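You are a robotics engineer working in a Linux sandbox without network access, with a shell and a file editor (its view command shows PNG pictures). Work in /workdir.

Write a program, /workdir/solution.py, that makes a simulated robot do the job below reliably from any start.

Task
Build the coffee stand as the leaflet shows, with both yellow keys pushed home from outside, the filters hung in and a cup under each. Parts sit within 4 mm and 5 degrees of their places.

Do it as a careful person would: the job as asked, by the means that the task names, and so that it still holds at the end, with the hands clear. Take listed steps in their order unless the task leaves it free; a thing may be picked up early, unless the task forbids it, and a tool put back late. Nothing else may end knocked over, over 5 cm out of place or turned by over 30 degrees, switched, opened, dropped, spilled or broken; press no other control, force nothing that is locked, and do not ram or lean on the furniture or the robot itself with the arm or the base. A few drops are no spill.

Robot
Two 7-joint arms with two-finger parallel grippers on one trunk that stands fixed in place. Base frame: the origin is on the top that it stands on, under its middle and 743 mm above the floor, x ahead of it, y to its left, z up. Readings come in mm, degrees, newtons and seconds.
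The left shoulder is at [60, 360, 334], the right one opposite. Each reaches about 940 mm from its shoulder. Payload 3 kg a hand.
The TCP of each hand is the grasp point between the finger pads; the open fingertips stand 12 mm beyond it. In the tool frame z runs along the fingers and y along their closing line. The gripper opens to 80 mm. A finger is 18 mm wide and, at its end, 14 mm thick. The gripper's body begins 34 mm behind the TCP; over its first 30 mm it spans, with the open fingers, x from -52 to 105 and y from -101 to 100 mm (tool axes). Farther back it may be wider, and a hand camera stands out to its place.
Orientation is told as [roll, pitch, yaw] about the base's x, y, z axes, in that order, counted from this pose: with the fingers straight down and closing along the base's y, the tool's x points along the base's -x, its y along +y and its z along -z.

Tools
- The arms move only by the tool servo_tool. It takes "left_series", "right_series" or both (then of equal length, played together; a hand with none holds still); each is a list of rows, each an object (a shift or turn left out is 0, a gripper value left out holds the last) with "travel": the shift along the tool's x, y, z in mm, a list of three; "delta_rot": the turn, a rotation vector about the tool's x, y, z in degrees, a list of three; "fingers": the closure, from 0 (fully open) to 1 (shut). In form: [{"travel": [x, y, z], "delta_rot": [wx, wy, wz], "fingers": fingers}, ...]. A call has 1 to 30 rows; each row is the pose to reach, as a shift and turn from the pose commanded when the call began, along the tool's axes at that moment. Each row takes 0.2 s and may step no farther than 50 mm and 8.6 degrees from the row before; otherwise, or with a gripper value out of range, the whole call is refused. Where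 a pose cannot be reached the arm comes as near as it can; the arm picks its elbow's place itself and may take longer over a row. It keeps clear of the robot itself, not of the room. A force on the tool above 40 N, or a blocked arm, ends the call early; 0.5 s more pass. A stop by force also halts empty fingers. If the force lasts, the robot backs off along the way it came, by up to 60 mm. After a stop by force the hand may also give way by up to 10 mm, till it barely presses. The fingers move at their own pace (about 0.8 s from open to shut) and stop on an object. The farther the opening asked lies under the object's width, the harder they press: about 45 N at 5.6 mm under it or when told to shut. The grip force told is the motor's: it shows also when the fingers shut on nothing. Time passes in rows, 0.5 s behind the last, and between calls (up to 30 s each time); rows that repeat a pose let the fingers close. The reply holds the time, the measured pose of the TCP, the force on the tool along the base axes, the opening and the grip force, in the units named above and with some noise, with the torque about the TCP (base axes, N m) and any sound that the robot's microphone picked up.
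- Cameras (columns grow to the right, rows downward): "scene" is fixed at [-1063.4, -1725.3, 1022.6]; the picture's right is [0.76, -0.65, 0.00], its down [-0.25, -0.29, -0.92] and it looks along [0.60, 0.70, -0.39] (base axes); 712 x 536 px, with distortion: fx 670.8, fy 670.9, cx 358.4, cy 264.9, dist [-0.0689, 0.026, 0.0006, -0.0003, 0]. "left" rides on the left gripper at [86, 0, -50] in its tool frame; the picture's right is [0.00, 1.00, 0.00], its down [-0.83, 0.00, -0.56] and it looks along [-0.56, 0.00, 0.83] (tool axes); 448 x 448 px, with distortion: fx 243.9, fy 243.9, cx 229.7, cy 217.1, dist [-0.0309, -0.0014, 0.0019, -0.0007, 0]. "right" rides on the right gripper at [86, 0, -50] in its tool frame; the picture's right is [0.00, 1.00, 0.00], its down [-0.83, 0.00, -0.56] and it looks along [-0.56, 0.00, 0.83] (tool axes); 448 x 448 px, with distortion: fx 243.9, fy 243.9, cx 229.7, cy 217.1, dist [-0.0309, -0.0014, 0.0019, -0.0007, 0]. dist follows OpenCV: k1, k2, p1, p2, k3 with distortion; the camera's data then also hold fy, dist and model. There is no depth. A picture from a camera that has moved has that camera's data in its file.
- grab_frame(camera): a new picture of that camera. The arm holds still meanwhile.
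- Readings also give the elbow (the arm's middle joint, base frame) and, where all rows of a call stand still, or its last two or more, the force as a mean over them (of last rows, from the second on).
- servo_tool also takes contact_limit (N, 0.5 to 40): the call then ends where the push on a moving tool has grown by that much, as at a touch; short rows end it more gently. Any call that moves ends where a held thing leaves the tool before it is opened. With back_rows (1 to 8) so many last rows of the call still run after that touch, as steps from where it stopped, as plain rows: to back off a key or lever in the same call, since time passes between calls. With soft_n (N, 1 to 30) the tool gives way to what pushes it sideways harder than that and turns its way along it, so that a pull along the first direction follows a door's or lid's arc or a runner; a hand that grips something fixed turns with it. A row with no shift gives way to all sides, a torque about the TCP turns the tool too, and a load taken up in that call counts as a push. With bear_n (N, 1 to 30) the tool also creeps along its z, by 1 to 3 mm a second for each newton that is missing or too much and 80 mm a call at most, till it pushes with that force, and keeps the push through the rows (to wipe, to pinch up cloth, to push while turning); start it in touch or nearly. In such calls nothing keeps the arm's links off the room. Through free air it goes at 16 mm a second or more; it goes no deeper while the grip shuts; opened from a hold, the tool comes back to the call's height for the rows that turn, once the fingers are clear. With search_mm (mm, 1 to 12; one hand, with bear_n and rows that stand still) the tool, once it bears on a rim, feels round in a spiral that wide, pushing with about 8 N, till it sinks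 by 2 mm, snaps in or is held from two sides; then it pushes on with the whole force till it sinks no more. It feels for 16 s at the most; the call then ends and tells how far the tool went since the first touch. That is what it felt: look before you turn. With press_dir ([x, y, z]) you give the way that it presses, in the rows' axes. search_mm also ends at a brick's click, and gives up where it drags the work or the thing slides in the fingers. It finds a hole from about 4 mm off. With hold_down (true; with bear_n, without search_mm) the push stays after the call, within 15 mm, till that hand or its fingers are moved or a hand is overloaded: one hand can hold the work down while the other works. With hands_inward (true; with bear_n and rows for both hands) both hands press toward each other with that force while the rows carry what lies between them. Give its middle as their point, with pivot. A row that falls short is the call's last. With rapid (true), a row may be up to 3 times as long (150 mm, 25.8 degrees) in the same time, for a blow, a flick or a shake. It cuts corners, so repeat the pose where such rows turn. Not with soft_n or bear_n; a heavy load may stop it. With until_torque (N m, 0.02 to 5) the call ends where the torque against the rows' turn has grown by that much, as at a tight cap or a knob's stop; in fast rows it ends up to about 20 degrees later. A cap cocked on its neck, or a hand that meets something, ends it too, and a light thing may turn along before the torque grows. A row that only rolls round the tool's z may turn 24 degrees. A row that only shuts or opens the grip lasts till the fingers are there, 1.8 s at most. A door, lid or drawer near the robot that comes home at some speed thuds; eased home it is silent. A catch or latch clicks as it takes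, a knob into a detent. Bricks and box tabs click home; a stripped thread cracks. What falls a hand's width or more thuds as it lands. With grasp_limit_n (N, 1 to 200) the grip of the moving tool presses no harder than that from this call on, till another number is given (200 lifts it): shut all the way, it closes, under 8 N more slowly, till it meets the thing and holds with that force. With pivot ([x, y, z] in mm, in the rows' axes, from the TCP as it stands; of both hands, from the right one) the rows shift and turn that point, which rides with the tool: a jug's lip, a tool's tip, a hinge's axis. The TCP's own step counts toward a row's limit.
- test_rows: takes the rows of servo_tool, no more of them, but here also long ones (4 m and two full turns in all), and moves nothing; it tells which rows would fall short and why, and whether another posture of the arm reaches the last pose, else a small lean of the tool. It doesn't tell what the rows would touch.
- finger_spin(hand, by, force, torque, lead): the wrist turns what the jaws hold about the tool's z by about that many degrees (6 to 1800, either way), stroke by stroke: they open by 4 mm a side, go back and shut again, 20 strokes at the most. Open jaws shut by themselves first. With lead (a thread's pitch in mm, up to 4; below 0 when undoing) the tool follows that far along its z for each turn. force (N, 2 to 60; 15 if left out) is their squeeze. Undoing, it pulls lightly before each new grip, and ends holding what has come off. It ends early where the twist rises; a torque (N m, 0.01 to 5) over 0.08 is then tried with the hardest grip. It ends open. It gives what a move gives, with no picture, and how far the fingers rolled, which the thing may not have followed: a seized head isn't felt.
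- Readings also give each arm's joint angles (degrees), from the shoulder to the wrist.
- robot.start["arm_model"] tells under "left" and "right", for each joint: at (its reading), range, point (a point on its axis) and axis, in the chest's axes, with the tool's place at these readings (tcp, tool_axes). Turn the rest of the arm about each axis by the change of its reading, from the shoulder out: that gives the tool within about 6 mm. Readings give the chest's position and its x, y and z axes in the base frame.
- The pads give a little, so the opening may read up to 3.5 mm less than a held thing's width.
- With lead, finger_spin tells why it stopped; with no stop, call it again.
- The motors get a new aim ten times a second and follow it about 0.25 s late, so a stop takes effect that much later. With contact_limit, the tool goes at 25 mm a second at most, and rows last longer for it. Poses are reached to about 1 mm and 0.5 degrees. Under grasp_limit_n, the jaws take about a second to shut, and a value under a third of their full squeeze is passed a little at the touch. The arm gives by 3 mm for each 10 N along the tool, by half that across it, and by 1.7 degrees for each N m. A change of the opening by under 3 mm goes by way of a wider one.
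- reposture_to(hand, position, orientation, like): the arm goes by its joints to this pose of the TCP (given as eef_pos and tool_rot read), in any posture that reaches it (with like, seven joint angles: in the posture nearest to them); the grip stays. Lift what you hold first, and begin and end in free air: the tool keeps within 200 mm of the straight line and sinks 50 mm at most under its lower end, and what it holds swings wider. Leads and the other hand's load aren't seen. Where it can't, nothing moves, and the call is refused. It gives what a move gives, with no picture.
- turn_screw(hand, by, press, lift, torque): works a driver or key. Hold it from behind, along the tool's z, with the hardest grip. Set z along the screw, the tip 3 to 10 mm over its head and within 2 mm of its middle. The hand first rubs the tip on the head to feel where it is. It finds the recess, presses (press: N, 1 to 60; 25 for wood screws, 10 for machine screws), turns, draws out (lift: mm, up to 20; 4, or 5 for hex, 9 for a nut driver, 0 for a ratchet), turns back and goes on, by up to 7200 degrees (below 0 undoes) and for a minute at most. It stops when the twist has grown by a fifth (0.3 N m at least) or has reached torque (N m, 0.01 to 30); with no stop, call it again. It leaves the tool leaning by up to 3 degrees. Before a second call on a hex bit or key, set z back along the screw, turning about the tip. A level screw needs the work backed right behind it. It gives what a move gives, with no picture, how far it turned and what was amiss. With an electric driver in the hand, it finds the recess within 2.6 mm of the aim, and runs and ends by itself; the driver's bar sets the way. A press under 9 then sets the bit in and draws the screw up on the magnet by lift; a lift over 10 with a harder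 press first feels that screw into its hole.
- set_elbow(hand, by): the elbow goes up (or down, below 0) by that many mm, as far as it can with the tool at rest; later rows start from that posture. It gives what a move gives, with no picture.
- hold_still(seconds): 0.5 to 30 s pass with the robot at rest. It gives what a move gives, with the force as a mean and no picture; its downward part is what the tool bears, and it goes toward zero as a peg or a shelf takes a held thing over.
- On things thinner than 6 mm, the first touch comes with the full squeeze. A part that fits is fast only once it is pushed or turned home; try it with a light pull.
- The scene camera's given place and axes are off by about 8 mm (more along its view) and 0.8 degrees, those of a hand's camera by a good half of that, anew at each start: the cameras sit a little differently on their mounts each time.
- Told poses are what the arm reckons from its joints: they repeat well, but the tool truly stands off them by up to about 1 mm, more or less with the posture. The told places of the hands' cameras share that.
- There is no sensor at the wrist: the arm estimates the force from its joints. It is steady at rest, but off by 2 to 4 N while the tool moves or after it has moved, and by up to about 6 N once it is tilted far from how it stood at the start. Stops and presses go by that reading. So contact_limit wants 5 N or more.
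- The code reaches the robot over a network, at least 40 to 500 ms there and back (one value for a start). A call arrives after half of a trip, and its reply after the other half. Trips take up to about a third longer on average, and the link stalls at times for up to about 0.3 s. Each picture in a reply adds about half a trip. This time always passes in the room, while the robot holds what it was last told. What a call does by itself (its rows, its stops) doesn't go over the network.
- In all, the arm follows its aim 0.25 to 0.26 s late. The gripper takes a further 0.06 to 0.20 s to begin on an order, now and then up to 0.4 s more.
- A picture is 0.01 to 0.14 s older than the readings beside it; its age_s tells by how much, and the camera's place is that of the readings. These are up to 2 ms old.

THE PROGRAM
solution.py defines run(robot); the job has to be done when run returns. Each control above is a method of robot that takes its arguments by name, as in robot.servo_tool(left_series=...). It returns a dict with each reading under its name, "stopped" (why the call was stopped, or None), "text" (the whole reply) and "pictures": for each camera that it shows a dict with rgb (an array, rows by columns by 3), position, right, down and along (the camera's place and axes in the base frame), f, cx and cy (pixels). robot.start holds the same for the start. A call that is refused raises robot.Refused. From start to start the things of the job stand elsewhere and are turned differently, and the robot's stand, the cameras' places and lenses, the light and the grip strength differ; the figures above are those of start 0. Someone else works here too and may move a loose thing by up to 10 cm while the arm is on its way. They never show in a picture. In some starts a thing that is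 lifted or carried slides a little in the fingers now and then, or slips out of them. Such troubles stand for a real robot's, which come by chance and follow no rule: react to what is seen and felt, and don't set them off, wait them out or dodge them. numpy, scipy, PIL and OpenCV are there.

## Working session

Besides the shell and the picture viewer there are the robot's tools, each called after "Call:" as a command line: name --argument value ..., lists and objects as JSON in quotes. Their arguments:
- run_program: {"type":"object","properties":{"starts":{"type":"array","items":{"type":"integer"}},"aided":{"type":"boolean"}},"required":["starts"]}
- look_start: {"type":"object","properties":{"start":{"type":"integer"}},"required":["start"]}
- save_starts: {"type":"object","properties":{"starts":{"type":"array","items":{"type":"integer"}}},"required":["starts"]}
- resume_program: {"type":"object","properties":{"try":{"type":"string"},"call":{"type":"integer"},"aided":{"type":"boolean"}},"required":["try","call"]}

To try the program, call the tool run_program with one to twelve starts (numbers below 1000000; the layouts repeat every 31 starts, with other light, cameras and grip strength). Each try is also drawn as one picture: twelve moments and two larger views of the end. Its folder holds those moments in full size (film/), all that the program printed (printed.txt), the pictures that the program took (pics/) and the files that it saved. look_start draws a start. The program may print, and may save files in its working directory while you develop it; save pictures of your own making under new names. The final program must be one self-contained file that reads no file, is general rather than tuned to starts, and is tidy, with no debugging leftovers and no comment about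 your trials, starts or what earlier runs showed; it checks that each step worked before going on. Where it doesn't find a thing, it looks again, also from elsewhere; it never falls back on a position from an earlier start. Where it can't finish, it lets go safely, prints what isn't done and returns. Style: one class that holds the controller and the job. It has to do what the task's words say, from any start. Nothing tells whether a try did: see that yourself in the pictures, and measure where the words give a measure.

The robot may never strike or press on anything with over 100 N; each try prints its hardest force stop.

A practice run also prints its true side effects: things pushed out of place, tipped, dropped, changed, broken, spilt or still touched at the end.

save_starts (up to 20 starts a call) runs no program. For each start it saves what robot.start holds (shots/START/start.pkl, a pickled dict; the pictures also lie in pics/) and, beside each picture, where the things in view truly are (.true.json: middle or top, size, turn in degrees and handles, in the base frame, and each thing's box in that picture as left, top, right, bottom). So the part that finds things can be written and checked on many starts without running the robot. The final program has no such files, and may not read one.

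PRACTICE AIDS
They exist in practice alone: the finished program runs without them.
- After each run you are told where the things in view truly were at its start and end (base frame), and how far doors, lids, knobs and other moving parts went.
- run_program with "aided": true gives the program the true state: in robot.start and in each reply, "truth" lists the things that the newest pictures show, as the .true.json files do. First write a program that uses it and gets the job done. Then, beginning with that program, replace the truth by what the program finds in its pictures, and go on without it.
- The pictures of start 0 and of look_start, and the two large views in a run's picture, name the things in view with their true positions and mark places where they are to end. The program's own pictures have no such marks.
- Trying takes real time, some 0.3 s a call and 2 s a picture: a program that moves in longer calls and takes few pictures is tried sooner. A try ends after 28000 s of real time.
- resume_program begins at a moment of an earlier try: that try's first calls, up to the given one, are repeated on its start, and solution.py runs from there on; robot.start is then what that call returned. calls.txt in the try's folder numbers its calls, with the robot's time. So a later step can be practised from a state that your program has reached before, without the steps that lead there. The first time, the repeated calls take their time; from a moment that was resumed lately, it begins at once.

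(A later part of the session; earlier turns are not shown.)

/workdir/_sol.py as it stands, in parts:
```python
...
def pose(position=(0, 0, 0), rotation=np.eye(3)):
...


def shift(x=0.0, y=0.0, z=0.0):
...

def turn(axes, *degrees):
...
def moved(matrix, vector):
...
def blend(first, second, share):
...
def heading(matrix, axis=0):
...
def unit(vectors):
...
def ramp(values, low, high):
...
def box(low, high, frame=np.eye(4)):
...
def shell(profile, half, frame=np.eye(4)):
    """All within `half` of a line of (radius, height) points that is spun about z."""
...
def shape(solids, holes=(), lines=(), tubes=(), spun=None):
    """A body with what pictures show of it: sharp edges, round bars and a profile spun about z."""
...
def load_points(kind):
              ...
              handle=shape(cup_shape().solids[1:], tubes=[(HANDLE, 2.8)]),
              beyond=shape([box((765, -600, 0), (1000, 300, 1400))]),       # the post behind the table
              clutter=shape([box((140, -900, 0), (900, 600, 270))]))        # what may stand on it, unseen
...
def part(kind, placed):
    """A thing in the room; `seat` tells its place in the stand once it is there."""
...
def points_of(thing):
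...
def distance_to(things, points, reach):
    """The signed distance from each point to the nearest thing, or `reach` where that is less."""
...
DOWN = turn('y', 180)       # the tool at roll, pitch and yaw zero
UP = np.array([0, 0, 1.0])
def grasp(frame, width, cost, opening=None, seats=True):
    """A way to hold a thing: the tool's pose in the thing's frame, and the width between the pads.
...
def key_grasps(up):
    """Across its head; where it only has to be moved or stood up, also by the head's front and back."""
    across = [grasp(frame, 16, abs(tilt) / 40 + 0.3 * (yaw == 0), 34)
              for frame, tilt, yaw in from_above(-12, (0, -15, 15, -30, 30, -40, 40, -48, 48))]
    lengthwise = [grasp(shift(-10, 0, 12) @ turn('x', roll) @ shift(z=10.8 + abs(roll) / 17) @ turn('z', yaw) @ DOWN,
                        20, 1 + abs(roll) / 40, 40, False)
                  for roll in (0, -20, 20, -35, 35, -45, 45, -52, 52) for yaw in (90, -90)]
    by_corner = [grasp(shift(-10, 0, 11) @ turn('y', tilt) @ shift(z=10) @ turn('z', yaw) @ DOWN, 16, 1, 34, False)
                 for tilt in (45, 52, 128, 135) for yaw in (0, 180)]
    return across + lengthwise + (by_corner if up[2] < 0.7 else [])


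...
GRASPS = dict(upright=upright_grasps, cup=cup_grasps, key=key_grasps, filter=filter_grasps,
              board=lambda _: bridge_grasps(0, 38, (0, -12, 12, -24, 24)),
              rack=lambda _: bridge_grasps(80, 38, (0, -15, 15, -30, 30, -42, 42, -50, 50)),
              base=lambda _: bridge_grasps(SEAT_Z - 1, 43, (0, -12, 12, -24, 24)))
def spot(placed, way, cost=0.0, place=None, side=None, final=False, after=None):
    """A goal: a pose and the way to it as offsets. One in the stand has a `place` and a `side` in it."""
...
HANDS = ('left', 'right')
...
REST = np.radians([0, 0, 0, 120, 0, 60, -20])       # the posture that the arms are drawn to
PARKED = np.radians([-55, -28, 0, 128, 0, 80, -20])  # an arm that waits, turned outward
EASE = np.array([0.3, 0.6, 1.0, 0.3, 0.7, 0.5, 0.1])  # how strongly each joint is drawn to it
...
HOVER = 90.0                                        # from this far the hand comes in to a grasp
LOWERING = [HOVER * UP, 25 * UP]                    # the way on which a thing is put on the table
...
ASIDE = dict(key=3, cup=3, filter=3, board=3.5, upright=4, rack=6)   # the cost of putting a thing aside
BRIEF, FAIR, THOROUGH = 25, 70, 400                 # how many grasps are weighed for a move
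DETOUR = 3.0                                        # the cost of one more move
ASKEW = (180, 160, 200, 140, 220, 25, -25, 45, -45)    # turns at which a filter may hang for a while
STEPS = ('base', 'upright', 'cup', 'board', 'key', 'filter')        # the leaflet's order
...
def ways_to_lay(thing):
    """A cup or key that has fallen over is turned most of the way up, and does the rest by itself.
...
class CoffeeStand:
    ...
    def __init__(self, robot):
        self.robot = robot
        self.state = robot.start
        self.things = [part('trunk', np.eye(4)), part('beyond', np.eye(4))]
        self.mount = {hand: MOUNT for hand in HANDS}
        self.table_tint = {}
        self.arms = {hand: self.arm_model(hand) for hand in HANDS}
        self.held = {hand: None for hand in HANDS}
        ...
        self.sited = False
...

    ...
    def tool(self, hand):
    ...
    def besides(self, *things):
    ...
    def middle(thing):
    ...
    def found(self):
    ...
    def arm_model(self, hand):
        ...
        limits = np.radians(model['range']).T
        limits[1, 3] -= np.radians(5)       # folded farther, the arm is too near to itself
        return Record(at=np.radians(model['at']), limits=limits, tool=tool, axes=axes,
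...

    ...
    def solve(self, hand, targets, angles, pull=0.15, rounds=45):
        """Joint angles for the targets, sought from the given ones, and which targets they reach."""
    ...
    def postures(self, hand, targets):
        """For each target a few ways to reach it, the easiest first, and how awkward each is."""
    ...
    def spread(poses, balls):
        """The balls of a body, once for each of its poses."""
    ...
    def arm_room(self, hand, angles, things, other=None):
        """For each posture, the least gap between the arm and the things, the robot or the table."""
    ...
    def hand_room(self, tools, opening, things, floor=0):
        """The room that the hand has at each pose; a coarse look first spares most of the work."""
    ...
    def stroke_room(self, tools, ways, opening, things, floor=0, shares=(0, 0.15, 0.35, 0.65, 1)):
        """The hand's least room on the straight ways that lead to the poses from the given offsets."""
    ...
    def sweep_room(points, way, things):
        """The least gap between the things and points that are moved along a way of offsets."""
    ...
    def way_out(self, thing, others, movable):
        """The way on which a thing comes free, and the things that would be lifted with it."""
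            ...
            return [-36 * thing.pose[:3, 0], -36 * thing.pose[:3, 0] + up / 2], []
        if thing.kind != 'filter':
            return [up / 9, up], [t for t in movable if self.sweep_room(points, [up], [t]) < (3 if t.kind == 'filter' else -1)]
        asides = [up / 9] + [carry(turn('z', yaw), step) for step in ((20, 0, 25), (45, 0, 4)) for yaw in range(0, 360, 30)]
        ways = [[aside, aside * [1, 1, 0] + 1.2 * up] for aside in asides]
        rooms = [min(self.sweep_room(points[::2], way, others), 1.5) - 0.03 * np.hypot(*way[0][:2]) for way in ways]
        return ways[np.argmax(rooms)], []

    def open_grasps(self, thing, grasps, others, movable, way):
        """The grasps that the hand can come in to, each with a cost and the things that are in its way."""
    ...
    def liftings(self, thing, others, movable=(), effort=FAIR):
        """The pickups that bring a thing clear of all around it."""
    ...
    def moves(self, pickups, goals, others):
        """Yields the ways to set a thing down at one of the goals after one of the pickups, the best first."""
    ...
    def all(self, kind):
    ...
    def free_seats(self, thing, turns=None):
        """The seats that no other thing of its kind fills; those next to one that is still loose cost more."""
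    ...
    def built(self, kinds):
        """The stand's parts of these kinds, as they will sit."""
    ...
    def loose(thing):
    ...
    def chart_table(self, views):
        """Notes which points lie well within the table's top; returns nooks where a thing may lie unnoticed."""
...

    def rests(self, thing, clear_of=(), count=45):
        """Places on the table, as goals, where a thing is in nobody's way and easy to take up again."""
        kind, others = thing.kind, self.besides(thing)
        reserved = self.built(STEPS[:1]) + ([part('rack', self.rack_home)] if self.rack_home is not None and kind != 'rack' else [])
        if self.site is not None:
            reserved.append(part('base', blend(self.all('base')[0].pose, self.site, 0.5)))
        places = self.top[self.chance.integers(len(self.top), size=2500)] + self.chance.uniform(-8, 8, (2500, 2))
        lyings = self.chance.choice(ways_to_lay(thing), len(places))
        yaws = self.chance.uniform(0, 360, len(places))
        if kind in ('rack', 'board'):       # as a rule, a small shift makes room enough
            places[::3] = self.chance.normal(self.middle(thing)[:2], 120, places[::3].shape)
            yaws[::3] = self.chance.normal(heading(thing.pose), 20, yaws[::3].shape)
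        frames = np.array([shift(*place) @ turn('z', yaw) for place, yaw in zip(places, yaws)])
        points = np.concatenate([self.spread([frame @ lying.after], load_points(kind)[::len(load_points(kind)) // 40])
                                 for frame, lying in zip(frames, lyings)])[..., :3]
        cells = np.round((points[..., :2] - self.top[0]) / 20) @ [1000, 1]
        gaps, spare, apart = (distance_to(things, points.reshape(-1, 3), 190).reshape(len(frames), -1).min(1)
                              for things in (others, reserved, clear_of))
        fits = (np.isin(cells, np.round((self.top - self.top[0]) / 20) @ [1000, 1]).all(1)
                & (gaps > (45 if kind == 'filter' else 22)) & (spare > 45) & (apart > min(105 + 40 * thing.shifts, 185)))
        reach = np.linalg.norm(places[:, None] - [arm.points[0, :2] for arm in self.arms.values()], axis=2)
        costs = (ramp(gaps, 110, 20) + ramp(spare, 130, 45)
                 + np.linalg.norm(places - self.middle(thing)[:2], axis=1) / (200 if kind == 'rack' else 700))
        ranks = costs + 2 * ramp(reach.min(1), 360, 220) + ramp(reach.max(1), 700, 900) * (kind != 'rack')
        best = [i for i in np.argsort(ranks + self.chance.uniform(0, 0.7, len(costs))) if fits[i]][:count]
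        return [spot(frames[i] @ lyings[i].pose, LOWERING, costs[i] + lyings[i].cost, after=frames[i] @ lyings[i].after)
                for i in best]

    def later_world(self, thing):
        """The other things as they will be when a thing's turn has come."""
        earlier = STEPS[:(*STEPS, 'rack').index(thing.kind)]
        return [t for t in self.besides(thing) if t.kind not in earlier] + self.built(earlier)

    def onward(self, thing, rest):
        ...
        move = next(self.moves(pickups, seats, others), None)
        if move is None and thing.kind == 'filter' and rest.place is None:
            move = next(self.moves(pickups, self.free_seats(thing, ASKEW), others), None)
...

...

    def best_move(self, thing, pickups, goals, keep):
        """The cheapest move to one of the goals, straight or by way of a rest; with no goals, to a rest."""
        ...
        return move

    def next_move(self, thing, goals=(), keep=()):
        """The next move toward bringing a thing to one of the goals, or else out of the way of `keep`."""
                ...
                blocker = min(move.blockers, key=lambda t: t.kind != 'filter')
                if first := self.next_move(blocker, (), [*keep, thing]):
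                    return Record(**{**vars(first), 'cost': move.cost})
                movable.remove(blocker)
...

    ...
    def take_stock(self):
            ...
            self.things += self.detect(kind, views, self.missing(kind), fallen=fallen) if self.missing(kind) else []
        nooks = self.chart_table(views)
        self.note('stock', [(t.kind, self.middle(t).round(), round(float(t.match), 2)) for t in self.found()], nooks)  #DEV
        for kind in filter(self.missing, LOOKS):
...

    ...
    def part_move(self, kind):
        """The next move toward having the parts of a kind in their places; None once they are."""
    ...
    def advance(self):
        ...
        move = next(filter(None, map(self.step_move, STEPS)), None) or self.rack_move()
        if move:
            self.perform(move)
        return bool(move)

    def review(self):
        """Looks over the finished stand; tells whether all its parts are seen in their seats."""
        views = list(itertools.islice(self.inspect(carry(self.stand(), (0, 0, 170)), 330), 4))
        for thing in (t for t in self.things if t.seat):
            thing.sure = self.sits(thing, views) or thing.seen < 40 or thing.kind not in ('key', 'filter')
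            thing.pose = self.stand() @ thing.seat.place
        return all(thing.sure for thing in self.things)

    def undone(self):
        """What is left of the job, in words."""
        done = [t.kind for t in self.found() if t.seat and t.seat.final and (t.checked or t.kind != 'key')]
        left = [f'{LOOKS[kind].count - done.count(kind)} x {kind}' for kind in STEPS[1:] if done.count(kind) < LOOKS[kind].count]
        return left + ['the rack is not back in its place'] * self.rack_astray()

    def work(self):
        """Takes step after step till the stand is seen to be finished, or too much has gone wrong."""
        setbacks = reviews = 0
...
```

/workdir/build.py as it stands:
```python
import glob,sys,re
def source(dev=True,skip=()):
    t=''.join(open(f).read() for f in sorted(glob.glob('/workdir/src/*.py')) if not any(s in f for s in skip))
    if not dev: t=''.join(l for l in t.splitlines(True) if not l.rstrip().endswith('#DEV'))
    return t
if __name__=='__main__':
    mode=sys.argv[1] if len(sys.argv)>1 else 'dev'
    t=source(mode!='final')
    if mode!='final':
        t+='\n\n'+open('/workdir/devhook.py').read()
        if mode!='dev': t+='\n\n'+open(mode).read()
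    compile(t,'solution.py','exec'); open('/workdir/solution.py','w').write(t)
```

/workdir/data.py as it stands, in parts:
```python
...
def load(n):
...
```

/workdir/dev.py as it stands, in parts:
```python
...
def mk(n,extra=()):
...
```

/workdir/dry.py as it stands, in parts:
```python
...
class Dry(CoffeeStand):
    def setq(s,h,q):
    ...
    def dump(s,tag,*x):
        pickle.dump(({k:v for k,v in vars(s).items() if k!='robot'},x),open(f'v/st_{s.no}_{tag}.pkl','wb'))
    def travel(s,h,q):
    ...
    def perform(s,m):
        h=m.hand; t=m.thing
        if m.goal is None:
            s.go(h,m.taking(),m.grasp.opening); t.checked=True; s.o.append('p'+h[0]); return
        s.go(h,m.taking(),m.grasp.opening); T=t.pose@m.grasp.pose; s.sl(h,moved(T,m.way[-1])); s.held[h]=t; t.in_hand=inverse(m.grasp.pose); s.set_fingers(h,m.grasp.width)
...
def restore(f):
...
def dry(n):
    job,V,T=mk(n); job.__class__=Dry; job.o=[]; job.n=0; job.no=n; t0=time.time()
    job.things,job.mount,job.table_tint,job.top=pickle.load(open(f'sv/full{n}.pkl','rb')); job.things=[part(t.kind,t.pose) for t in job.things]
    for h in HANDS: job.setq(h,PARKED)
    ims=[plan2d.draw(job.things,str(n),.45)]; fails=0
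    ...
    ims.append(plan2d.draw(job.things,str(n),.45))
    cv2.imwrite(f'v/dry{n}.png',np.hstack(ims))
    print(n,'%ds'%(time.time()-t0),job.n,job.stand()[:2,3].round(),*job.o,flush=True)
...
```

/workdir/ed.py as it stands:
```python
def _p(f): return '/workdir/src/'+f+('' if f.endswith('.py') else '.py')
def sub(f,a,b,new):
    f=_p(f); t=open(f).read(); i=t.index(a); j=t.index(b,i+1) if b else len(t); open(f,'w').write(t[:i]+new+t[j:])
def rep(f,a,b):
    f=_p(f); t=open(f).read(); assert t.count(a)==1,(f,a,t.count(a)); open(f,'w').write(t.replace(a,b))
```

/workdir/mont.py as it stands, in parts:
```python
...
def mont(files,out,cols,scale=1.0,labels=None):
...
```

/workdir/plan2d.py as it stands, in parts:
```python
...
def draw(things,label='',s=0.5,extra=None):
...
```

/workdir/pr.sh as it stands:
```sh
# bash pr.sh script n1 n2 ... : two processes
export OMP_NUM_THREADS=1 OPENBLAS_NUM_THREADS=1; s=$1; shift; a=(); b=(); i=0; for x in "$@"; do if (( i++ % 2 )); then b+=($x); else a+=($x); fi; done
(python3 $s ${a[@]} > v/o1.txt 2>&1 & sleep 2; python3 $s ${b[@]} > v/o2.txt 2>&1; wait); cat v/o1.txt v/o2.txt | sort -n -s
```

View /workdir/v/m.png

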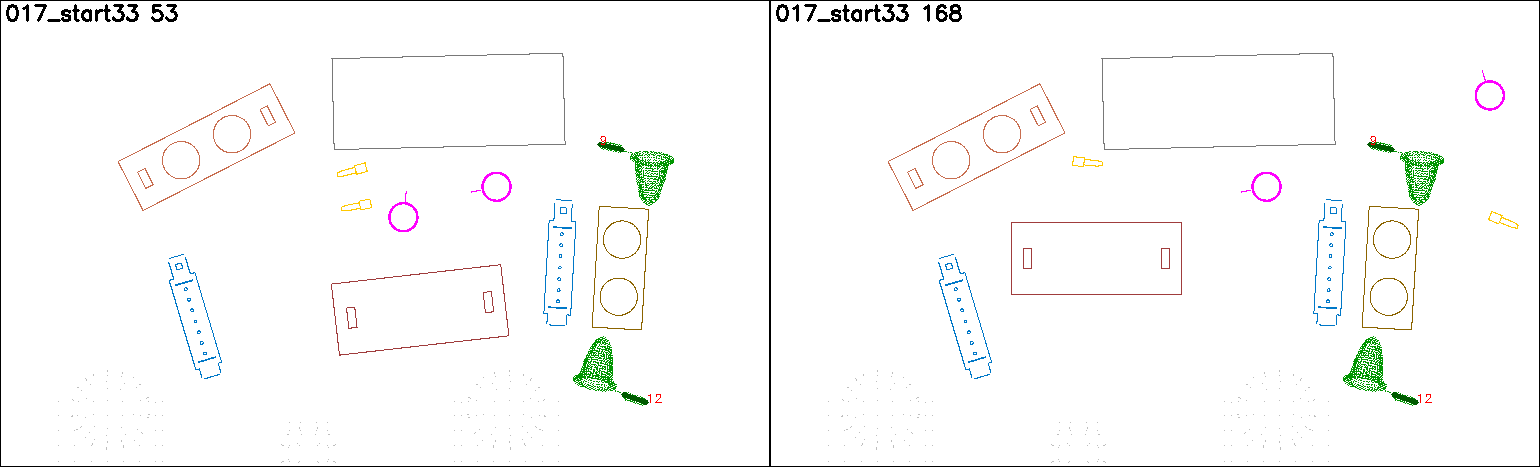

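```bash
cd /workdir; python3 - <<'E'
from ed import *
sub('60_plan','    def rests(self','    def later_world','''    def rests(self, thing, clear_of=(), count=45):
        """Places on the table, as goals, where a thing is in nobody's way and easy to take up again."""
        kind, ways, tries = thing.kind, ways_to_lay(thing), 20000
        reserved = self.built(STEPS[:1]) + ([part('rack', self.rack_home)] if self.rack_home is not None and kind != 'rack' else [])
        if self.site is not None:
            reserved.append(part('base', blend(self.all('base')[0].pose, self.site, 0.5)))
        places = self.top[self.chance.integers(len(self.top), size=tries)] + self.chance.uniform(-8, 8, (tries, 2))
        lyings, yaws = self.chance.integers(len(ways), size=tries), self.chance.uniform(0, 360, tries)
        if kind in ('rack', 'board'):       # as a rule, a small shift makes room enough
            places[::3] = self.chance.normal(self.middle(thing)[:2], 120, places[::3].shape)
            yaws[::3] = self.chance.normal(heading(thing.pose), 20, yaws[::3].shape)
        frames = np.tile(np.eye(4), (tries, 1, 1))
        frames[:, :3, :3], frames[:, :2, 3] = Rotation.from_rotvec(np.outer(yaws, UP), degrees=True).as_matrix(), places
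        afters = frames @ np.array([way.after for way in ways])[lyings]
        points = self.spread(afters, load_points(kind)[::len(load_points(kind)) // 40])[..., :3]
        cells = np.round((points[..., :2] - self.top[0]) / 20) @ [1000, 1]
        fits = np.flatnonzero(np.isin(cells, np.round((self.top - self.top[0]) / 20) @ [1000, 1]).all(1))
        needs = ((self.besides(thing), 45 if kind == 'filter' else 22), (reserved, 45), (clear_of, min(105 + 40 * thing.shifts, 185)))
        for step, (things, need) in itertools.product((8, 1), needs):
            probes = points[fits[:tries if step > 1 else 1500], ::step]
            fits = fits[:len(probes)][(distance_to(things, probes.reshape(-1, 3), need + 1) > need).reshape(probes.shape[:2]).all(1)]
        crowding = self.all('rack') if kind != 'rack' and any(map(self.loose, self.all('upright'))) else []
        gaps, spare, leeway = (distance_to(things, points[fits].reshape(-1, 3), 230).reshape(-1, points.shape[1]).min(1)
                               for things in (self.besides(thing), reserved, crowding))
        reach = np.linalg.norm(places[fits, None] - [arm.points[0, :2] for arm in self.arms.values()], axis=2)
        costs = (ramp(gaps, 110, 20) + ramp(spare, 130, 45) + ramp(leeway, 230, 130) + ramp(reach.min(1), 560, 720)
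                 + np.linalg.norm(places[fits] - self.middle(thing)[:2], axis=1) / (200 if kind == 'rack' else 700))
        ranks = costs + 2 * ramp(reach.min(1), 360, 220) + ramp(reach.max(1), 700, 900) * (kind != 'rack')
        best = np.argsort(ranks + self.chance.uniform(0, 0.7, len(fits)))[:count]
        return [spot(frames[i] @ ways[lyings[i]].pose, LOWERING, cost + ways[lyings[i]].cost, after=afters[i])
                for i, cost in zip(fits[best], costs[best])]

''')
sub('60_plan',"        if move is None and thing.kind == 'filter' and rest.place is None:","    def best_move",'''        if move:
            return min(move.cost, 15)
        if thing.kind == 'filter' and rest.place is None and (move := next(self.moves(pickups, self.free_seats(thing, ASKEW), others), None)):
            return min(move.cost + DETOUR, 15)
        return 15 if any(pickup.taking() is not None for pickup in pickups) else 25

    def detour(self, thing, pickups, rests):
        """The best move to one of the rests, counting the way on from there."""
        best, tried = None, []
        for move in self.moves(pickups, rests, self.besides(thing)):
            if move.goal not in tried:
                tried.append(move.goal)
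                onward = self.onward(thing, move.goal)
                move.cost += DETOUR + onward
                best = move if best is None or move.cost < best.cost else best
                if len(tried) > 14 or (len(tried) > 2 and best.cost < move.cost - onward + 7):
                    break
        return best

''')
rep('15_grasps',"    return across + lengthwise + (by_corner if up[2] < 0.7 else [])\n",
"""    by_top = [grasp(shift(-12, 0, 22) @ turn('y', tilt) @ turn('z', yaw) @ DOWN, 16, 3, 34, False)
              for tilt in (-54, 54) for yaw in (0, 180)]
    return across + lengthwise + (by_corner if up[2] < 0.7 else by_top)
""")
rep('60_plan',"""        if thing.kind != 'filter':
            return [up / 9, up], [t for t in movable if self.sweep_room(points, [up], [t]) < (3 if t.kind == 'filter' else -1)]
""","""        if thing.kind != 'filter':
            out = min(((self.middle(thing) - arm.points[0]) * [1, 1, 0] for arm in self.arms.values()), key=np.linalg.norm)
            way = [up / 9, up] if np.linalg.norm(out) > 170 else [8 * unit(out) + 7 * UP, 70 * unit(out) + 55 * UP]   # off an arm's foot
            return way, [t for t in movable if self.sweep_room(points, way[-1:], [t]) < (3 if t.kind == 'filter' else -1)]
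""")
rep('10_shapes',"beyond=shape([box((765, -600, 0), (1000, 300, 1400))]),       # the post behind the table",
"beyond=shape([box((0, -600, 0), (300, 300, 1400))]),          # the post behind the table")
rep('20_class',"part('beyond', np.eye(4))","part('beyond', shift(705))")
rep('80_look',"        nooks = self.chart_table(views)\n","""        for leaflet in self.all('leaflet'):
            self.all('beyond')[0].pose = shift(min(self.middle(leaflet)[0] + 115, 765))
        nooks = self.chart_table(views)
""")
rep('20_class',"PARKED = np.radians([-55,","PARKED = np.radians([-85,")
t=open('dry.py').read()
t=t.replace("    for h in HANDS: job.setq(h,PARKED)","    job.all('beyond')[0].pose=shift(min(job.middle(job.all('leaflet')[0])[0]+115,765))\n    for h in HANDS: job.setq(h,PARKED)")
open('dry.py','w').write(t)
E
python3 - <<'E'
import sys; sys.path.insert(0,'/workdir')
from dry import *
job,V,T=mk(20); job.__class__=Dry
job.things,job.mount,job.table_tint,job.top=pickle.load(open(f'sv/full20.pkl','rb')); job.things=[part(t.kind,t.pose) for t in job.things]
job.all('beyond')[0].pose=shift(765)
for h in HANDS: job.setq(h,PARKED); print(job.tool(h)[:3,3], job.arm_room(h,PARKED[None],job.things,PARKED))
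k=min(job.all('key'),key=lambda k:k.pose[0,3]); print(k.pose[:3,3],heading(k.pose))
others=job.besides(k); mov=[t for t in others if job.loose(t)]
for lim in (0,4):
    for a in job.arms.values(): a.limits[1,3]+=np.radians(lim)
    P=job.liftings(k,others,mov,THOROUGH)
    for p in P: print(lim,p.hand,round(p.cost,1),p.grasp.width,(k.pose@p.grasp.pose)[:3,2],[b.kind for b in p.blockers],None if p.taking() is None else np.degrees(p.taking()).round())
for t in job.found():
    if t.kind in ASIDE: t0=time.time(); r=job.rests(t); print(t.kind,len(r),'%.1fs'%(time.time()-t0),end='; ')
E
```

```text
[ 94.96 763.49 459.52] [38.]
[  95.62 -763.37  459.52] [38.]
[ 168.67 -429.83   -0.  ] -173.14887934522335
4 right 10.0 20 [-0.09  0.78 -0.62] ['rack'] None
4 right 12.7 20 [-0.04  0.34 -0.94] ['rack'] None
board 45 0.2s; rack 45 0.1s; cup 45 0.1s; cup 45 0.1s; upright 45 0.1s; upright 45 0.1s; key 45 0.1s; key 45 0.1s; filter 45 0.1s; filter 45 0.1s; 
```

```bash
cd /workdir; cat > t33.py <<'E'
import sys; sys.path.insert(0,'/workdir')
from dry import *
job,V,T=mk(20); job.__class__=Dry
job.things,job.mount,job.table_tint,job.top=pickle.load(open(f'sv/full20.pkl','rb')); job.things=[part(t.kind,t.pose) for t in job.things]
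job.all('beyond')[0].pose=shift(765)
for h in HANDS: job.setq(h,PARKED)
k=min(job.all('key'),key=lambda k:k.pose[0,3])
others=job.besides(k); mov=[t for t in others if job.loose(t)]
way,b=job.way_out(k,others,mov); print(way,b)
G=GRASPS['key'](UP)
O=job.open_grasps(k,G,others,mov,way)
for g in G:
    tool=k.pose@g.pose; o=[o for o in O if o.grasp is g]
    out=[]
    for h in HANDS:
        q,c=job.postures(h,[tool]); 
        for qq,cc in zip(q[0],c[0]):
            if cc<np.inf:
                row=[tool@shift(z=-HOVER),tool,*(moved(tool,w) for w in way)]
                f,r=job.solve(h,np.array(row),np.tile(qq,(4,1)),pull=0,rounds=12); low,high=job.arms[h].limits
                out.append((h[0],round(cc,1),r.astype(int),np.minimum(f-low,high-f).min().round(2),job.arm_room(h,f,[t for t in others if t not in mov],PARKED).round(),job.arm_room(h,f,others,PARKED).min().round())); break
    print(g.width,tool[:3,2],tool[:3,0].round(1),'room %.0f'%job.hand_room([tool],g.opening,job.all('trunk'))[0],[t.kind for t in o[0].blockers] if o else None,out)
cv2.imwrite('v/m.png',plan2d.draw(job.things,'20',.8))
E
python3 t33.py
```

```text
[array([ 6.57, -4.57,  7.  ]), array([ 57.46, -39.99,  55.  ])] [namespace(identity=<object object at 0x7fa5ec983ee0>, kind='rack', pose=array([[   1.  ,   -0.02,   -0.  ,  319.77],
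       [   0.02,    1.  ,    0.  , -506.42],
       [   0.  ,   -0.  ,    1.  ,   -0.  ],
       [   0.  ,    0.  ,    0.  ,    1.  ]]), seat=None, in_hand=None, sure=True, checked=False, shifts=0, match=0.0, seen=0)]
16 [ 0. -0. -1.] [1.  0.1 0. ] room -17 None [('l', np.float64(3.1), array([1, 1, 0, 0]), np.float64(0.3), array([-133., -106., -102., -107.]), np.float64(-133.0))]
16 [ 0. -0. -1.] [-1.  -0.1 -0. ] room -1 None [('l', np.float64(3.2), array([1, 1, 0, 0]), np.float64(0.3), array([-134., -107., -102., -107.]), np.float64(-134.0))]
16 [-0.26 -0.03 -0.97] [ 1.   0.1 -0.3] room 2 ['rack'] []
16 [-0.26 -0.03 -0.97] [-1.  -0.1  0.3] room 1 None []
16 [ 0.26  0.03 -0.97] [1.  0.1 0.3] room -11 None [('l', np.float64(3.6), array([1, 1, 0, 0]), np.float64(0.26), array([-141., -123., -127., -104.]), np.float64(-141.0))]
16 [ 0.26  0.03 -0.97] [-1.  -0.1 -0.3] room -14 None [('l', np.float64(3.7), array([1, 1, 0, 0]), np.float64(0.26), array([-141., -123., -127., -105.]), np.float64(-141.0))]
16 [-0.5  -0.06 -0.87] [ 0.9  0.1 -0.5] room 2 ['rack', 'upright'] []
16 [-0.5  -0.06 -0.87] [-0.9 -0.1  0.5] room 2 ['rack'] []
16 [ 0.5   0.06 -0.87] [0.9 0.1 0.5] room -25 None []
16 [ 0.5   0.06 -0.87] [-0.9 -0.1 -0.5] room -25 None []
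16 [-0.64 -0.08 -0.77] [ 0.8  0.1 -0.6] room -15 None []
16 [-0.64 -0.08 -0.77] [-0.8 -0.1  0.6] room 2 None []
16 [ 0.64  0.08 -0.77] [0.8 0.1 0.6] room -37 None []
16 [ 0.64  0.08 -0.77] [-0.8 -0.1 -0.6] room -21 None []
16 [-0.74 -0.09 -0.67] [ 0.7  0.1 -0.7] room -29 None []
16 [-0.74 -0.09 -0.67] [-0.7 -0.1  0.7] room 2 None []
16 [ 0.74  0.09 -0.67] [0.7 0.1 0.7] room -44 None []
16 [ 0.74  0.09 -0.67] [-0.7 -0.1 -0.7] room -36 None []
20 [ 0. -0. -1.] [-0.1  1.  -0. ] room -11 None [('l', np.float64(2.6), array([1, 1, 0, 0]), np.float64(0.27), array([-140., -108., -104., -116.]), np.float64(-140.0))]
20 [ 0. -0. -1.] [ 0.1 -1.   0. ] room -19 None [('l', np.float64(2.8), array([1, 1, 0, 0]), np.float64(0.27), array([-139., -107., -104., -116.]), np.float64(-139.0))]
20 [-0.04  0.34 -0.94] [-0.1  0.9  0.3] room 3 ['rack'] []
20 [-0.04  0.34 -0.94] [ 0.1 -0.9 -0.3] room 3 ['rack'] []
20 [ 0.04 -0.34 -0.94] [-0.1  0.9 -0.3] room -31 None [('l', np.float64(0.4), array([1, 1, 1, 1]), np.float64(0.56), array([-69., -55., -56., -69.]), np.float64(-69.0))]
20 [ 0.04 -0.34 -0.94] [ 0.1 -0.9  0.3] room -28 None [('l', np.float64(0.6), array([1, 1, 1, 1]), np.float64(0.5), array([-69., -55., -48., -66.]), np.float64(-69.0))]
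20 [-0.07  0.57 -0.82] [-0.1  0.8  0.6] room 5 ['rack'] []
20 [-0.07  0.57 -0.82] [ 0.1 -0.8 -0.6] room 0 None []
20 [ 0.07 -0.57 -0.82] [-0.1  0.8 -0.6] room -46 None [('l', np.float64(0.5), array([1, 1, 1, 1]), np.float64(0.51), array([-78., -69., -61., -37.]), np.float64(-78.0))]
20 [ 0.07 -0.57 -0.82] [ 0.1 -0.8  0.6] room -55 None [('l', np.float64(0.7), array([1, 1, 1, 1]), np.float64(0.52), array([-78., -69., -61., -17.]), np.float64(-78.0))]
20 [-0.08  0.7  -0.71] [-0.1  0.7  0.7] room 7 ['rack'] []
20 [-0.08  0.7  -0.71] [ 0.1 -0.7 -0.7] room -19 None []
20 [ 0.08 -0.7  -0.71] [-0.1  0.7 -0.7] room -60 None [('l', np.float64(0.7), array([1, 1, 1, 1]), np.float64(0.2), array([-68., -78., -70., -28.]), np.float64(-78.0))]
20 [ 0.08 -0.7  -0.71] [ 0.1 -0.7  0.7] room -63 None [('l', np.float64(0.9), array([1, 1, 1, 1]), np.float64(0.19), array([-74., -78., -70.,  -1.]), np.float64(-78.0))]
20 [-0.09  0.78 -0.62] [-0.1  0.6  0.8] room 3 ['rack'] []
20 [-0.09  0.78 -0.62] [ 0.1 -0.6 -0.8] room -32 None []
20 [ 0.09 -0.78 -0.62] [-0.1  0.6 -0.8] room -64 None [('l', np.float64(1.5), array([0, 1, 1, 1]), np.float64(0.07), array([-67., -83., -75., -22.]), np.float64(-83.0)), ('r', np.float64(3.2), array([0, 1, 1, 1]), np.float64(0.07), array([-54., -83., -75.,  -8.]), np.float64(-83.0))]
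20 [ 0.09 -0.78 -0.62] [ 0.1 -0.6  0.8] room -61 None [('l', np.float64(1.6), array([1, 1, 1, 1]), np.float64(0.24), array([-67., -83., -75.,  -8.]), np.float64(-83.0)), ('r', np.float64(3.9), array([0, 1, 0, 0]), np.float64(0.07), array([-61., -83., -75.,  -2.]), np.float64(-83.0))]
16 [-0.8  -0.1  -0.59] [ 0.6  0.1 -0.8] room -34 None [('r', np.float64(1.5), array([1, 1, 1, 1]), np.float64(0.09), array([38., 19., 27., 38.]), np.float64(19.0))]
16 [-0.8  -0.1  -0.59] [-0.6 -0.1  0.8] room 2 None [('r', np.float64(1.3), array([1, 1, 1, 1]), np.float64(0.09), array([38., 21., 28., 38.]), np.float64(21.0))]
16 [ 0.8   0.1  -0.59] [0.6 0.1 0.8] room -49 None []
16 [ 0.8   0.1  -0.59] [-0.6 -0.1 -0.8] room -45 None []
```

View /workdir/v/m.png

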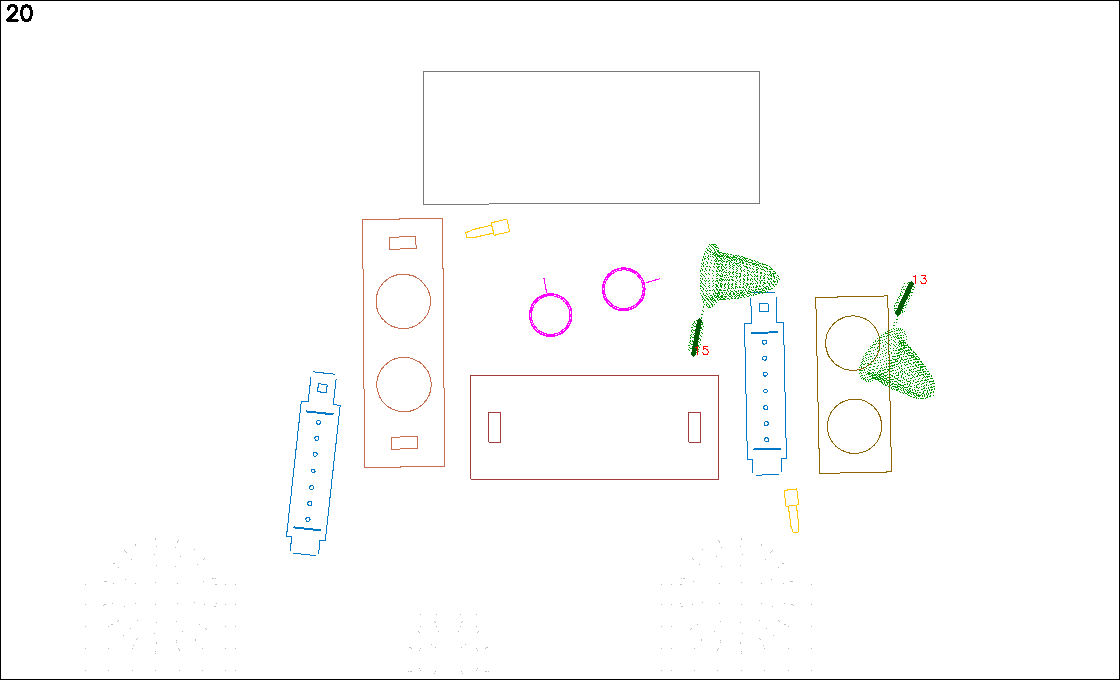

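```bash
cd /workdir; python3 - <<'E'
from ed import *
rep('50_arm',"limits[1, 3] -= np.radians(5) ","limits[1, 3] -= np.radians(2) ")
E
python3 build.py dev; time bash pr.sh dry.py 20 9 13 2 4 25 | cut -c1-420
```

```text
2 50s 17 [310.   1.] bo:r0/0 ke:l15/15 ke:r0/0 ba:l0/0 ra:r30/30 U:r34/56 U:r34/56 C:r0/0 C:r30/30 B:l0/0 K:r0/0 K:l15/15 pl pr fi^r13/72 F:l32/32 fi^r13/59 F:l29/29 R:r30/30
4 153s 24 [313. -11.] bo:l0/0 cu:r15/15 ke:l0/0 cu:r0/0 ke:r0/0 ba:l0/0 up:r12/12 up:r20/20 fi:r21/22 ra:r30/30 up:r34/34 up:r0/0 U:r34/56 U:r34/56 C:r0/0 C:r30/30 B:l0/0 K:l15/15 K:r30/30 pl pr fi^r17/58 F:l32/32 fi^r23/64 F:l7/7 R:r30/30
9 70s 17 [346. -71.] cu:l0/0 ke:l0/0 ba:l0/0 ra:r50/50 U:r34/56 U:l34/56 C:l0/0 C:r0/0 B:r24/24 K:l0/0 K:r30/30 pr pl fi^r33/65 F:l7/7 ra:r30/30 fi^r22/64 F:r32/32 R:r50/50
13 63s 17 [311. -95.] cu:l0/0 ke:r0/0 ba:l0/0 fi:l40/33 ra:r50/50 U:r24/66 U:l34/56 C:l0/0 C:r0/0 B:r12/12 K:r0/0 K:l15/15 pl pr fi^r21/65 F:l7/7 fi^l40/73 F:l7/7 R:r50/50
20 89s 30 [339. -39.] bo:l0/0 cu:l0/0 ke:l0/0 ba:l0/0 fi:l30/30 fi:r37/23 ra:r42/42 U:r34/56 U:r34/56 C:l0/0 C:r30/30 B:l0/0 K:r40/40 ra:r30/30 ra:r15/15 ra:r15/15 ra:r15/15 ra:r15/15 ra:r15/15 ra:r15/15 ra:r15/15 ra:r15/15 ra:r15/15 ra:r15/15 ra:r15/15 ra:r15/15 ra:r15/15 ra:r15/15 ra:r15/15 ra:r15/15 !!pinch !!RACK
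25 37s 14 [331. -36.] ke:l0/0 ba:l0/0 up:l20/20 U:r34/56 U:l34/56 C:r15/15 C:l15/15 B:l24/24 K:l0/0 K:r30/30 pl pr F:r31/79 fi:r55/56 fi^r20/71 F:r32/32
real	5m6.958s
user	7m33.717s
sys	0m7.544s
```

```bash
cd /workdir; cat > t34.py <<'E'
from dry import *
import dry as D
orig=Dry.perform
def perform(s,m):
    if m.thing.kind=='rack': print('rack',m.thing.pose[:2,3],'->',m.goal.pose[:2,3],heading(m.goal.pose),round(m.cost,1))
    if s.n==14: s.dump('x'); cv2.imwrite('v/m.png',plan2d.draw(s.things,'20',.6)); raise SystemExit
    orig(s,m)
Dry.perform=perform
dry(20)
E
python3 t34.py; cat > t35.py <<'E'
from dry import *
job,_=restore('v/st_20_x.pkl')
k=[k for k in job.all('key') if not k.seat][0]
others=job.besides(k); mov=[t for t in others if job.loose(t)]
for e in (FAIR,THOROUGH):
  for p in job.liftings(k,others,mov,e): print(e,p.hand,round(p.cost,1),p.grasp.width,(k.pose@p.grasp.pose)[:3,2],[b.kind for b in p.blockers],None if p.taking() is None else np.degrees(p.taking()).round())
E
python3 t35.py
```

```text
rack [ 319.77 -506.42] -> [ 318.76 -590.63] 9.735650389467047 7.2
rack [ 318.76 -590.63] -> [ 317.42 -581.48] 33.92653796787515 21.1
rack [ 317.42 -581.48] -> [ 344.67 -600.3 ] 36.91609823535944 27.3
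70 right 20.6 16 [-0.74 -0.09 -0.67] ['rack'] None
70 right 21.5 20 [-0.09  0.78 -0.62] ['rack'] None
70 right 21.9 16 [-0.8  -0.1  -0.59] ['rack'] [-10.  12.   2. 155. -13.  66.  -3.]
70 right 23.3 20 [-0.04  0.34 -0.94] ['rack'] None
400 right 20.6 16 [-0.74 -0.09 -0.67] ['rack'] None
400 right 21.5 20 [-0.09  0.78 -0.62] ['rack'] None
400 right 21.9 16 [-0.8  -0.1  -0.59] ['rack'] [-10.  12.   2. 155. -13.  66.  -3.]
400 right 23.3 20 [-0.04  0.34 -0.94] ['rack'] None
```

View /workdir/v/m.png

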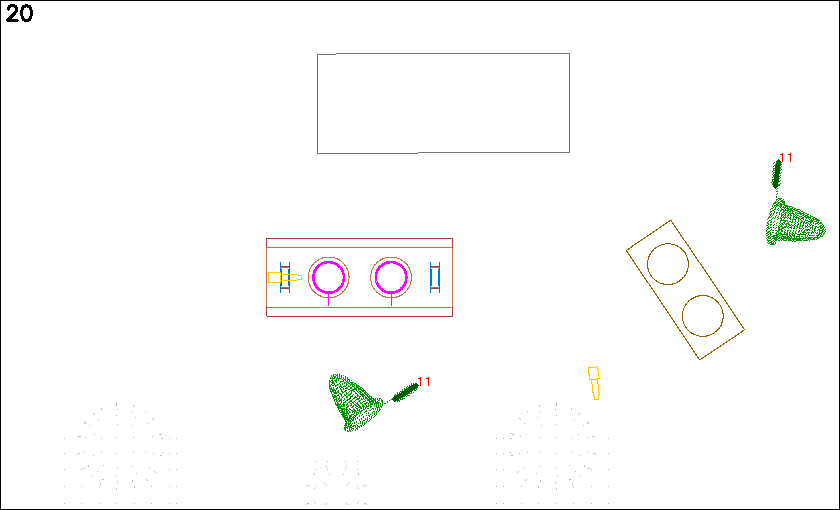

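```bash
cd /workdir; python3 - <<'E'
from ed import *
rep('10_shapes',"              beyond=shape(","""              stroke=shape([box((-40, -105, -190), (40, 105, -34)), box((-55, -20, -190), (112, 20, -34)),
                            shell([(0, -150), (0, -380)], 60)]),            # the room that a hand needs to come in
              beyond=shape(""")
rep('60_plan',"""        needs = ((self.besides(thing), 45 if kind == 'filter' else 22), (reserved, 45), (clear_of, min(105 + 40 * thing.shifts, 185)))
""","""        needs = [(self.besides(thing), 45 if kind == 'filter' else 22), (reserved, 45)]
        needs += [([other], 15 if other.kind == 'stroke' else min(105 + 40 * thing.shifts, 185)) for other in clear_of]
""")
rep('60_plan',"""                if first := self.next_move(blocker, (), [*keep, thing]):
""","""                strokes = [part('stroke', moved(thing.pose @ move.grasp.pose, offset)) for offset in (0, move.way[-1])]
                if first := self.next_move(blocker, (), [*keep, thing, *strokes]):
""")
E
python3 build.py dev; time bash pr.sh dry.py 20 4 | cut -c1-420
```

```text
4 184s 25 [313. -11.] bo:l0/0 cu:r15/15 ke:l0/0 cu:r0/0 ke:r0/0 ba:l0/0 up:r12/12 up:r20/20 fi:r21/22 ra:r30/30 up:r34/34 up:r20/20 up:r0/0 U:r34/56 ~ U:l34/56 C:r0/0 C:r30/30 B:l0/0 K:l15/15 K:r30/30 pl pr fi^r17/58 F:l32/32 fi^r23/64 F:l7/7 R:r30/30
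20 106s 28 [339. -39.] bo:l0/0 cu:l0/0 ke:l0/0 ba:l0/0 fi:l30/30 fi:r37/23 ra:r42/42 U:r34/56 U:r34/56 C:l0/0 C:r30/30 B:l0/0 K:r40/40 ra:r15/15 ra:r15/15 ra:r15/15 ra:r15/15 ra:r15/15 ra:r15/15 ra:r15/15 ra:r15/15 ke:r54/54 K:r0/0 pl pr F:r30/72 fi:l18/18 fi^l17/58 F:r10/10 R:r42/42
real	3m7.541s
user	4m45.394s
sys	0m3.800s
```

```bash
cd /workdir; python3 t34.py; cat > t35.py <<'E'
from dry import *
job,_=restore('v/st_20_x.pkl')
k=[k for k in job.all('key') if not k.seat][0]
others=job.besides(k); mov=[t for t in others if job.loose(t)]; r=job.all('rack')[0]
print(job.way_out(k,others,mov)[0])
for p in job.liftings(k,others,mov,FAIR):
    tool=k.pose@p.grasp.pose
    print(p.hand,round(p.cost,1),p.grasp.width,tool[:3,2],[b.kind for b in p.blockers],None if p.taking() is None else np.degrees(p.taking()).round(), job.stroke_room([tool],-HOVER*tool[:3,2],34,[r],-99),job.stroke_room([tool],p.way[-1],34,[r],-99),distance_to([part('stroke',tool)],points_of(r),99).min())
nm=job.next_move
def next_move(thing,goals=(),keep=()):
    print('next_move',thing.kind,len(goals),[t.kind for t in keep]); m=nm(thing,goals,keep); print(' ->',thing.kind,m and (m.thing.kind,m.goal.pose[:2,3])); return m
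job.next_move=next_move
job.part_move('key')
E
python3 t35.py
```

```text
rack [ 319.77 -506.42] -> [ 318.76 -590.63] 9.735650389467047 7.2
rack [ 318.76 -590.63] -> [ 344.2  -599.56] 14.793227392469381 21.3
rack [ 344.2  -599.56] -> [ 364.93 -586.98] 44.41353500813992 27.2
[array([ 6.57, -4.57,  7.  ]), array([ 57.46, -39.99,  55.  ])]
right 20.6 16 [-0.74 -0.09 -0.67] ['rack'] None [15.] [-0.13] 36.804162810993034
right 21.5 20 [-0.09  0.78 -0.62] ['rack'] None [-16.57] [-16.57] -18.892640397689803
right 21.9 16 [-0.8  -0.1  -0.59] ['rack'] [-10.  12.   2. 155. -13.  66.  -3.] [15.] [-0.79] 33.82272128118432
right 23.3 20 [-0.04  0.34 -0.94] ['rack'] None [15.] [-1.75] 12.19935393921472
next_move key 1 []
next_move rack 0 ['key', 'stroke', 'stroke']
 -> rack ('rack', array([ 369.56, -586.65]))
 -> key ('rack', array([ 369.56, -586.65]))
```

```bash
cd /workdir; python3 - <<'E'
from ed import *
rep('60_plan',"15 if other.kind == 'stroke' else min(105 + 40 * thing.shifts, 185))","min(20 + 15 * thing.shifts, 50) + 85 * (other.kind != 'stroke'))")
rep('60_plan',"len(load_points(kind)) // 40])[..., :3]\n        cells","len(load_points(kind)) // 64])[..., :3]\n        cells")
t=open('dry.py').read()
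t=t.replace("        h=m.hand; t=m.thing\n","        h=m.hand; t=m.thing\n        if len(sys.argv)==2: s.dump('m%d'%s.n); s.ims.append(plan2d.draw(s.things,'%d %s'%(s.n,t.kind),.36))\n").replace("job.o=[];","job.o=[]; job.ims=[];").replace("if k!='robot'}","if k not in('robot','ims')}")
t=t.replace("    cv2.imwrite(f'v/dry{n}.png'","    if job.ims: mont(job.ims[:16],'v/m.png',4)\n    cv2.imwrite(f'v/dry{n}.png'")
open('dry.py','w').write(t)
E
python3 build.py dev; export OMP_NUM_THREADS=1; (python3 dry.py 20 20 | head -1 & sleep 3; python3 dry.py 4; wait) | cut -c1-420
```

```text
20 111s 21 [339. -39.] bo:l0/0 cu:l0/0 ke:r0/0 ba:l0/0 fi:r17/17 fi:r37/23 ra:r42/42 U:r34/56 U:r34/56 C:l0/0 C:r30/30 B:l0/0 ~ K:r40/40 ra:r30/30 ke:r54/54 K:l0/0 pl pr F:r30/72 ra:r15/15 fi^r21/64 F:r7/7 R:r42/42
4 167s 24 [313. -11.] bo:l0/0 cu:l0/0 ke:l0/0 cu:r15/15 ke:r0/0 ba:l0/0 fi:r21/22 ra:r30/30 up:r12/12 up:r20/20 up:r20/20 up:r34/34 U:r34/56 U:r34/56 C:r0/0 C:l0/0 B:l0/0 K:l30/30 K:r15/15 pl pr fi^r22/71 F:l32/32 fi^r12/65 F:l12/12 R:r30/30Traceback (most recent call last):
  File "/workdir/dry.py", line 53, in <module>
    for a in sys.argv[1:]: dry(int(a))
                           ~~~^^^^^^^^
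  File "/workdir/dry.py", line 51, in dry
    print(n,'%ds'%(time.time()-t0),job.n,job.stand()[:2,3].round(),*job.o,flush=True)
    ~~~~~^^^^^^^^^^^^^^^^^^^^^^^^^^^^^^^^^^^^^^^^^^^^^^^^^^^^^^^^^^^^^^^^^^^^^^^^^^^^
BrokenPipeError: [Errno 32] Broken pipe
Exception ignored on flushing sys.stdout:
BrokenPipeError: [Errno 32] Broken pipe
```

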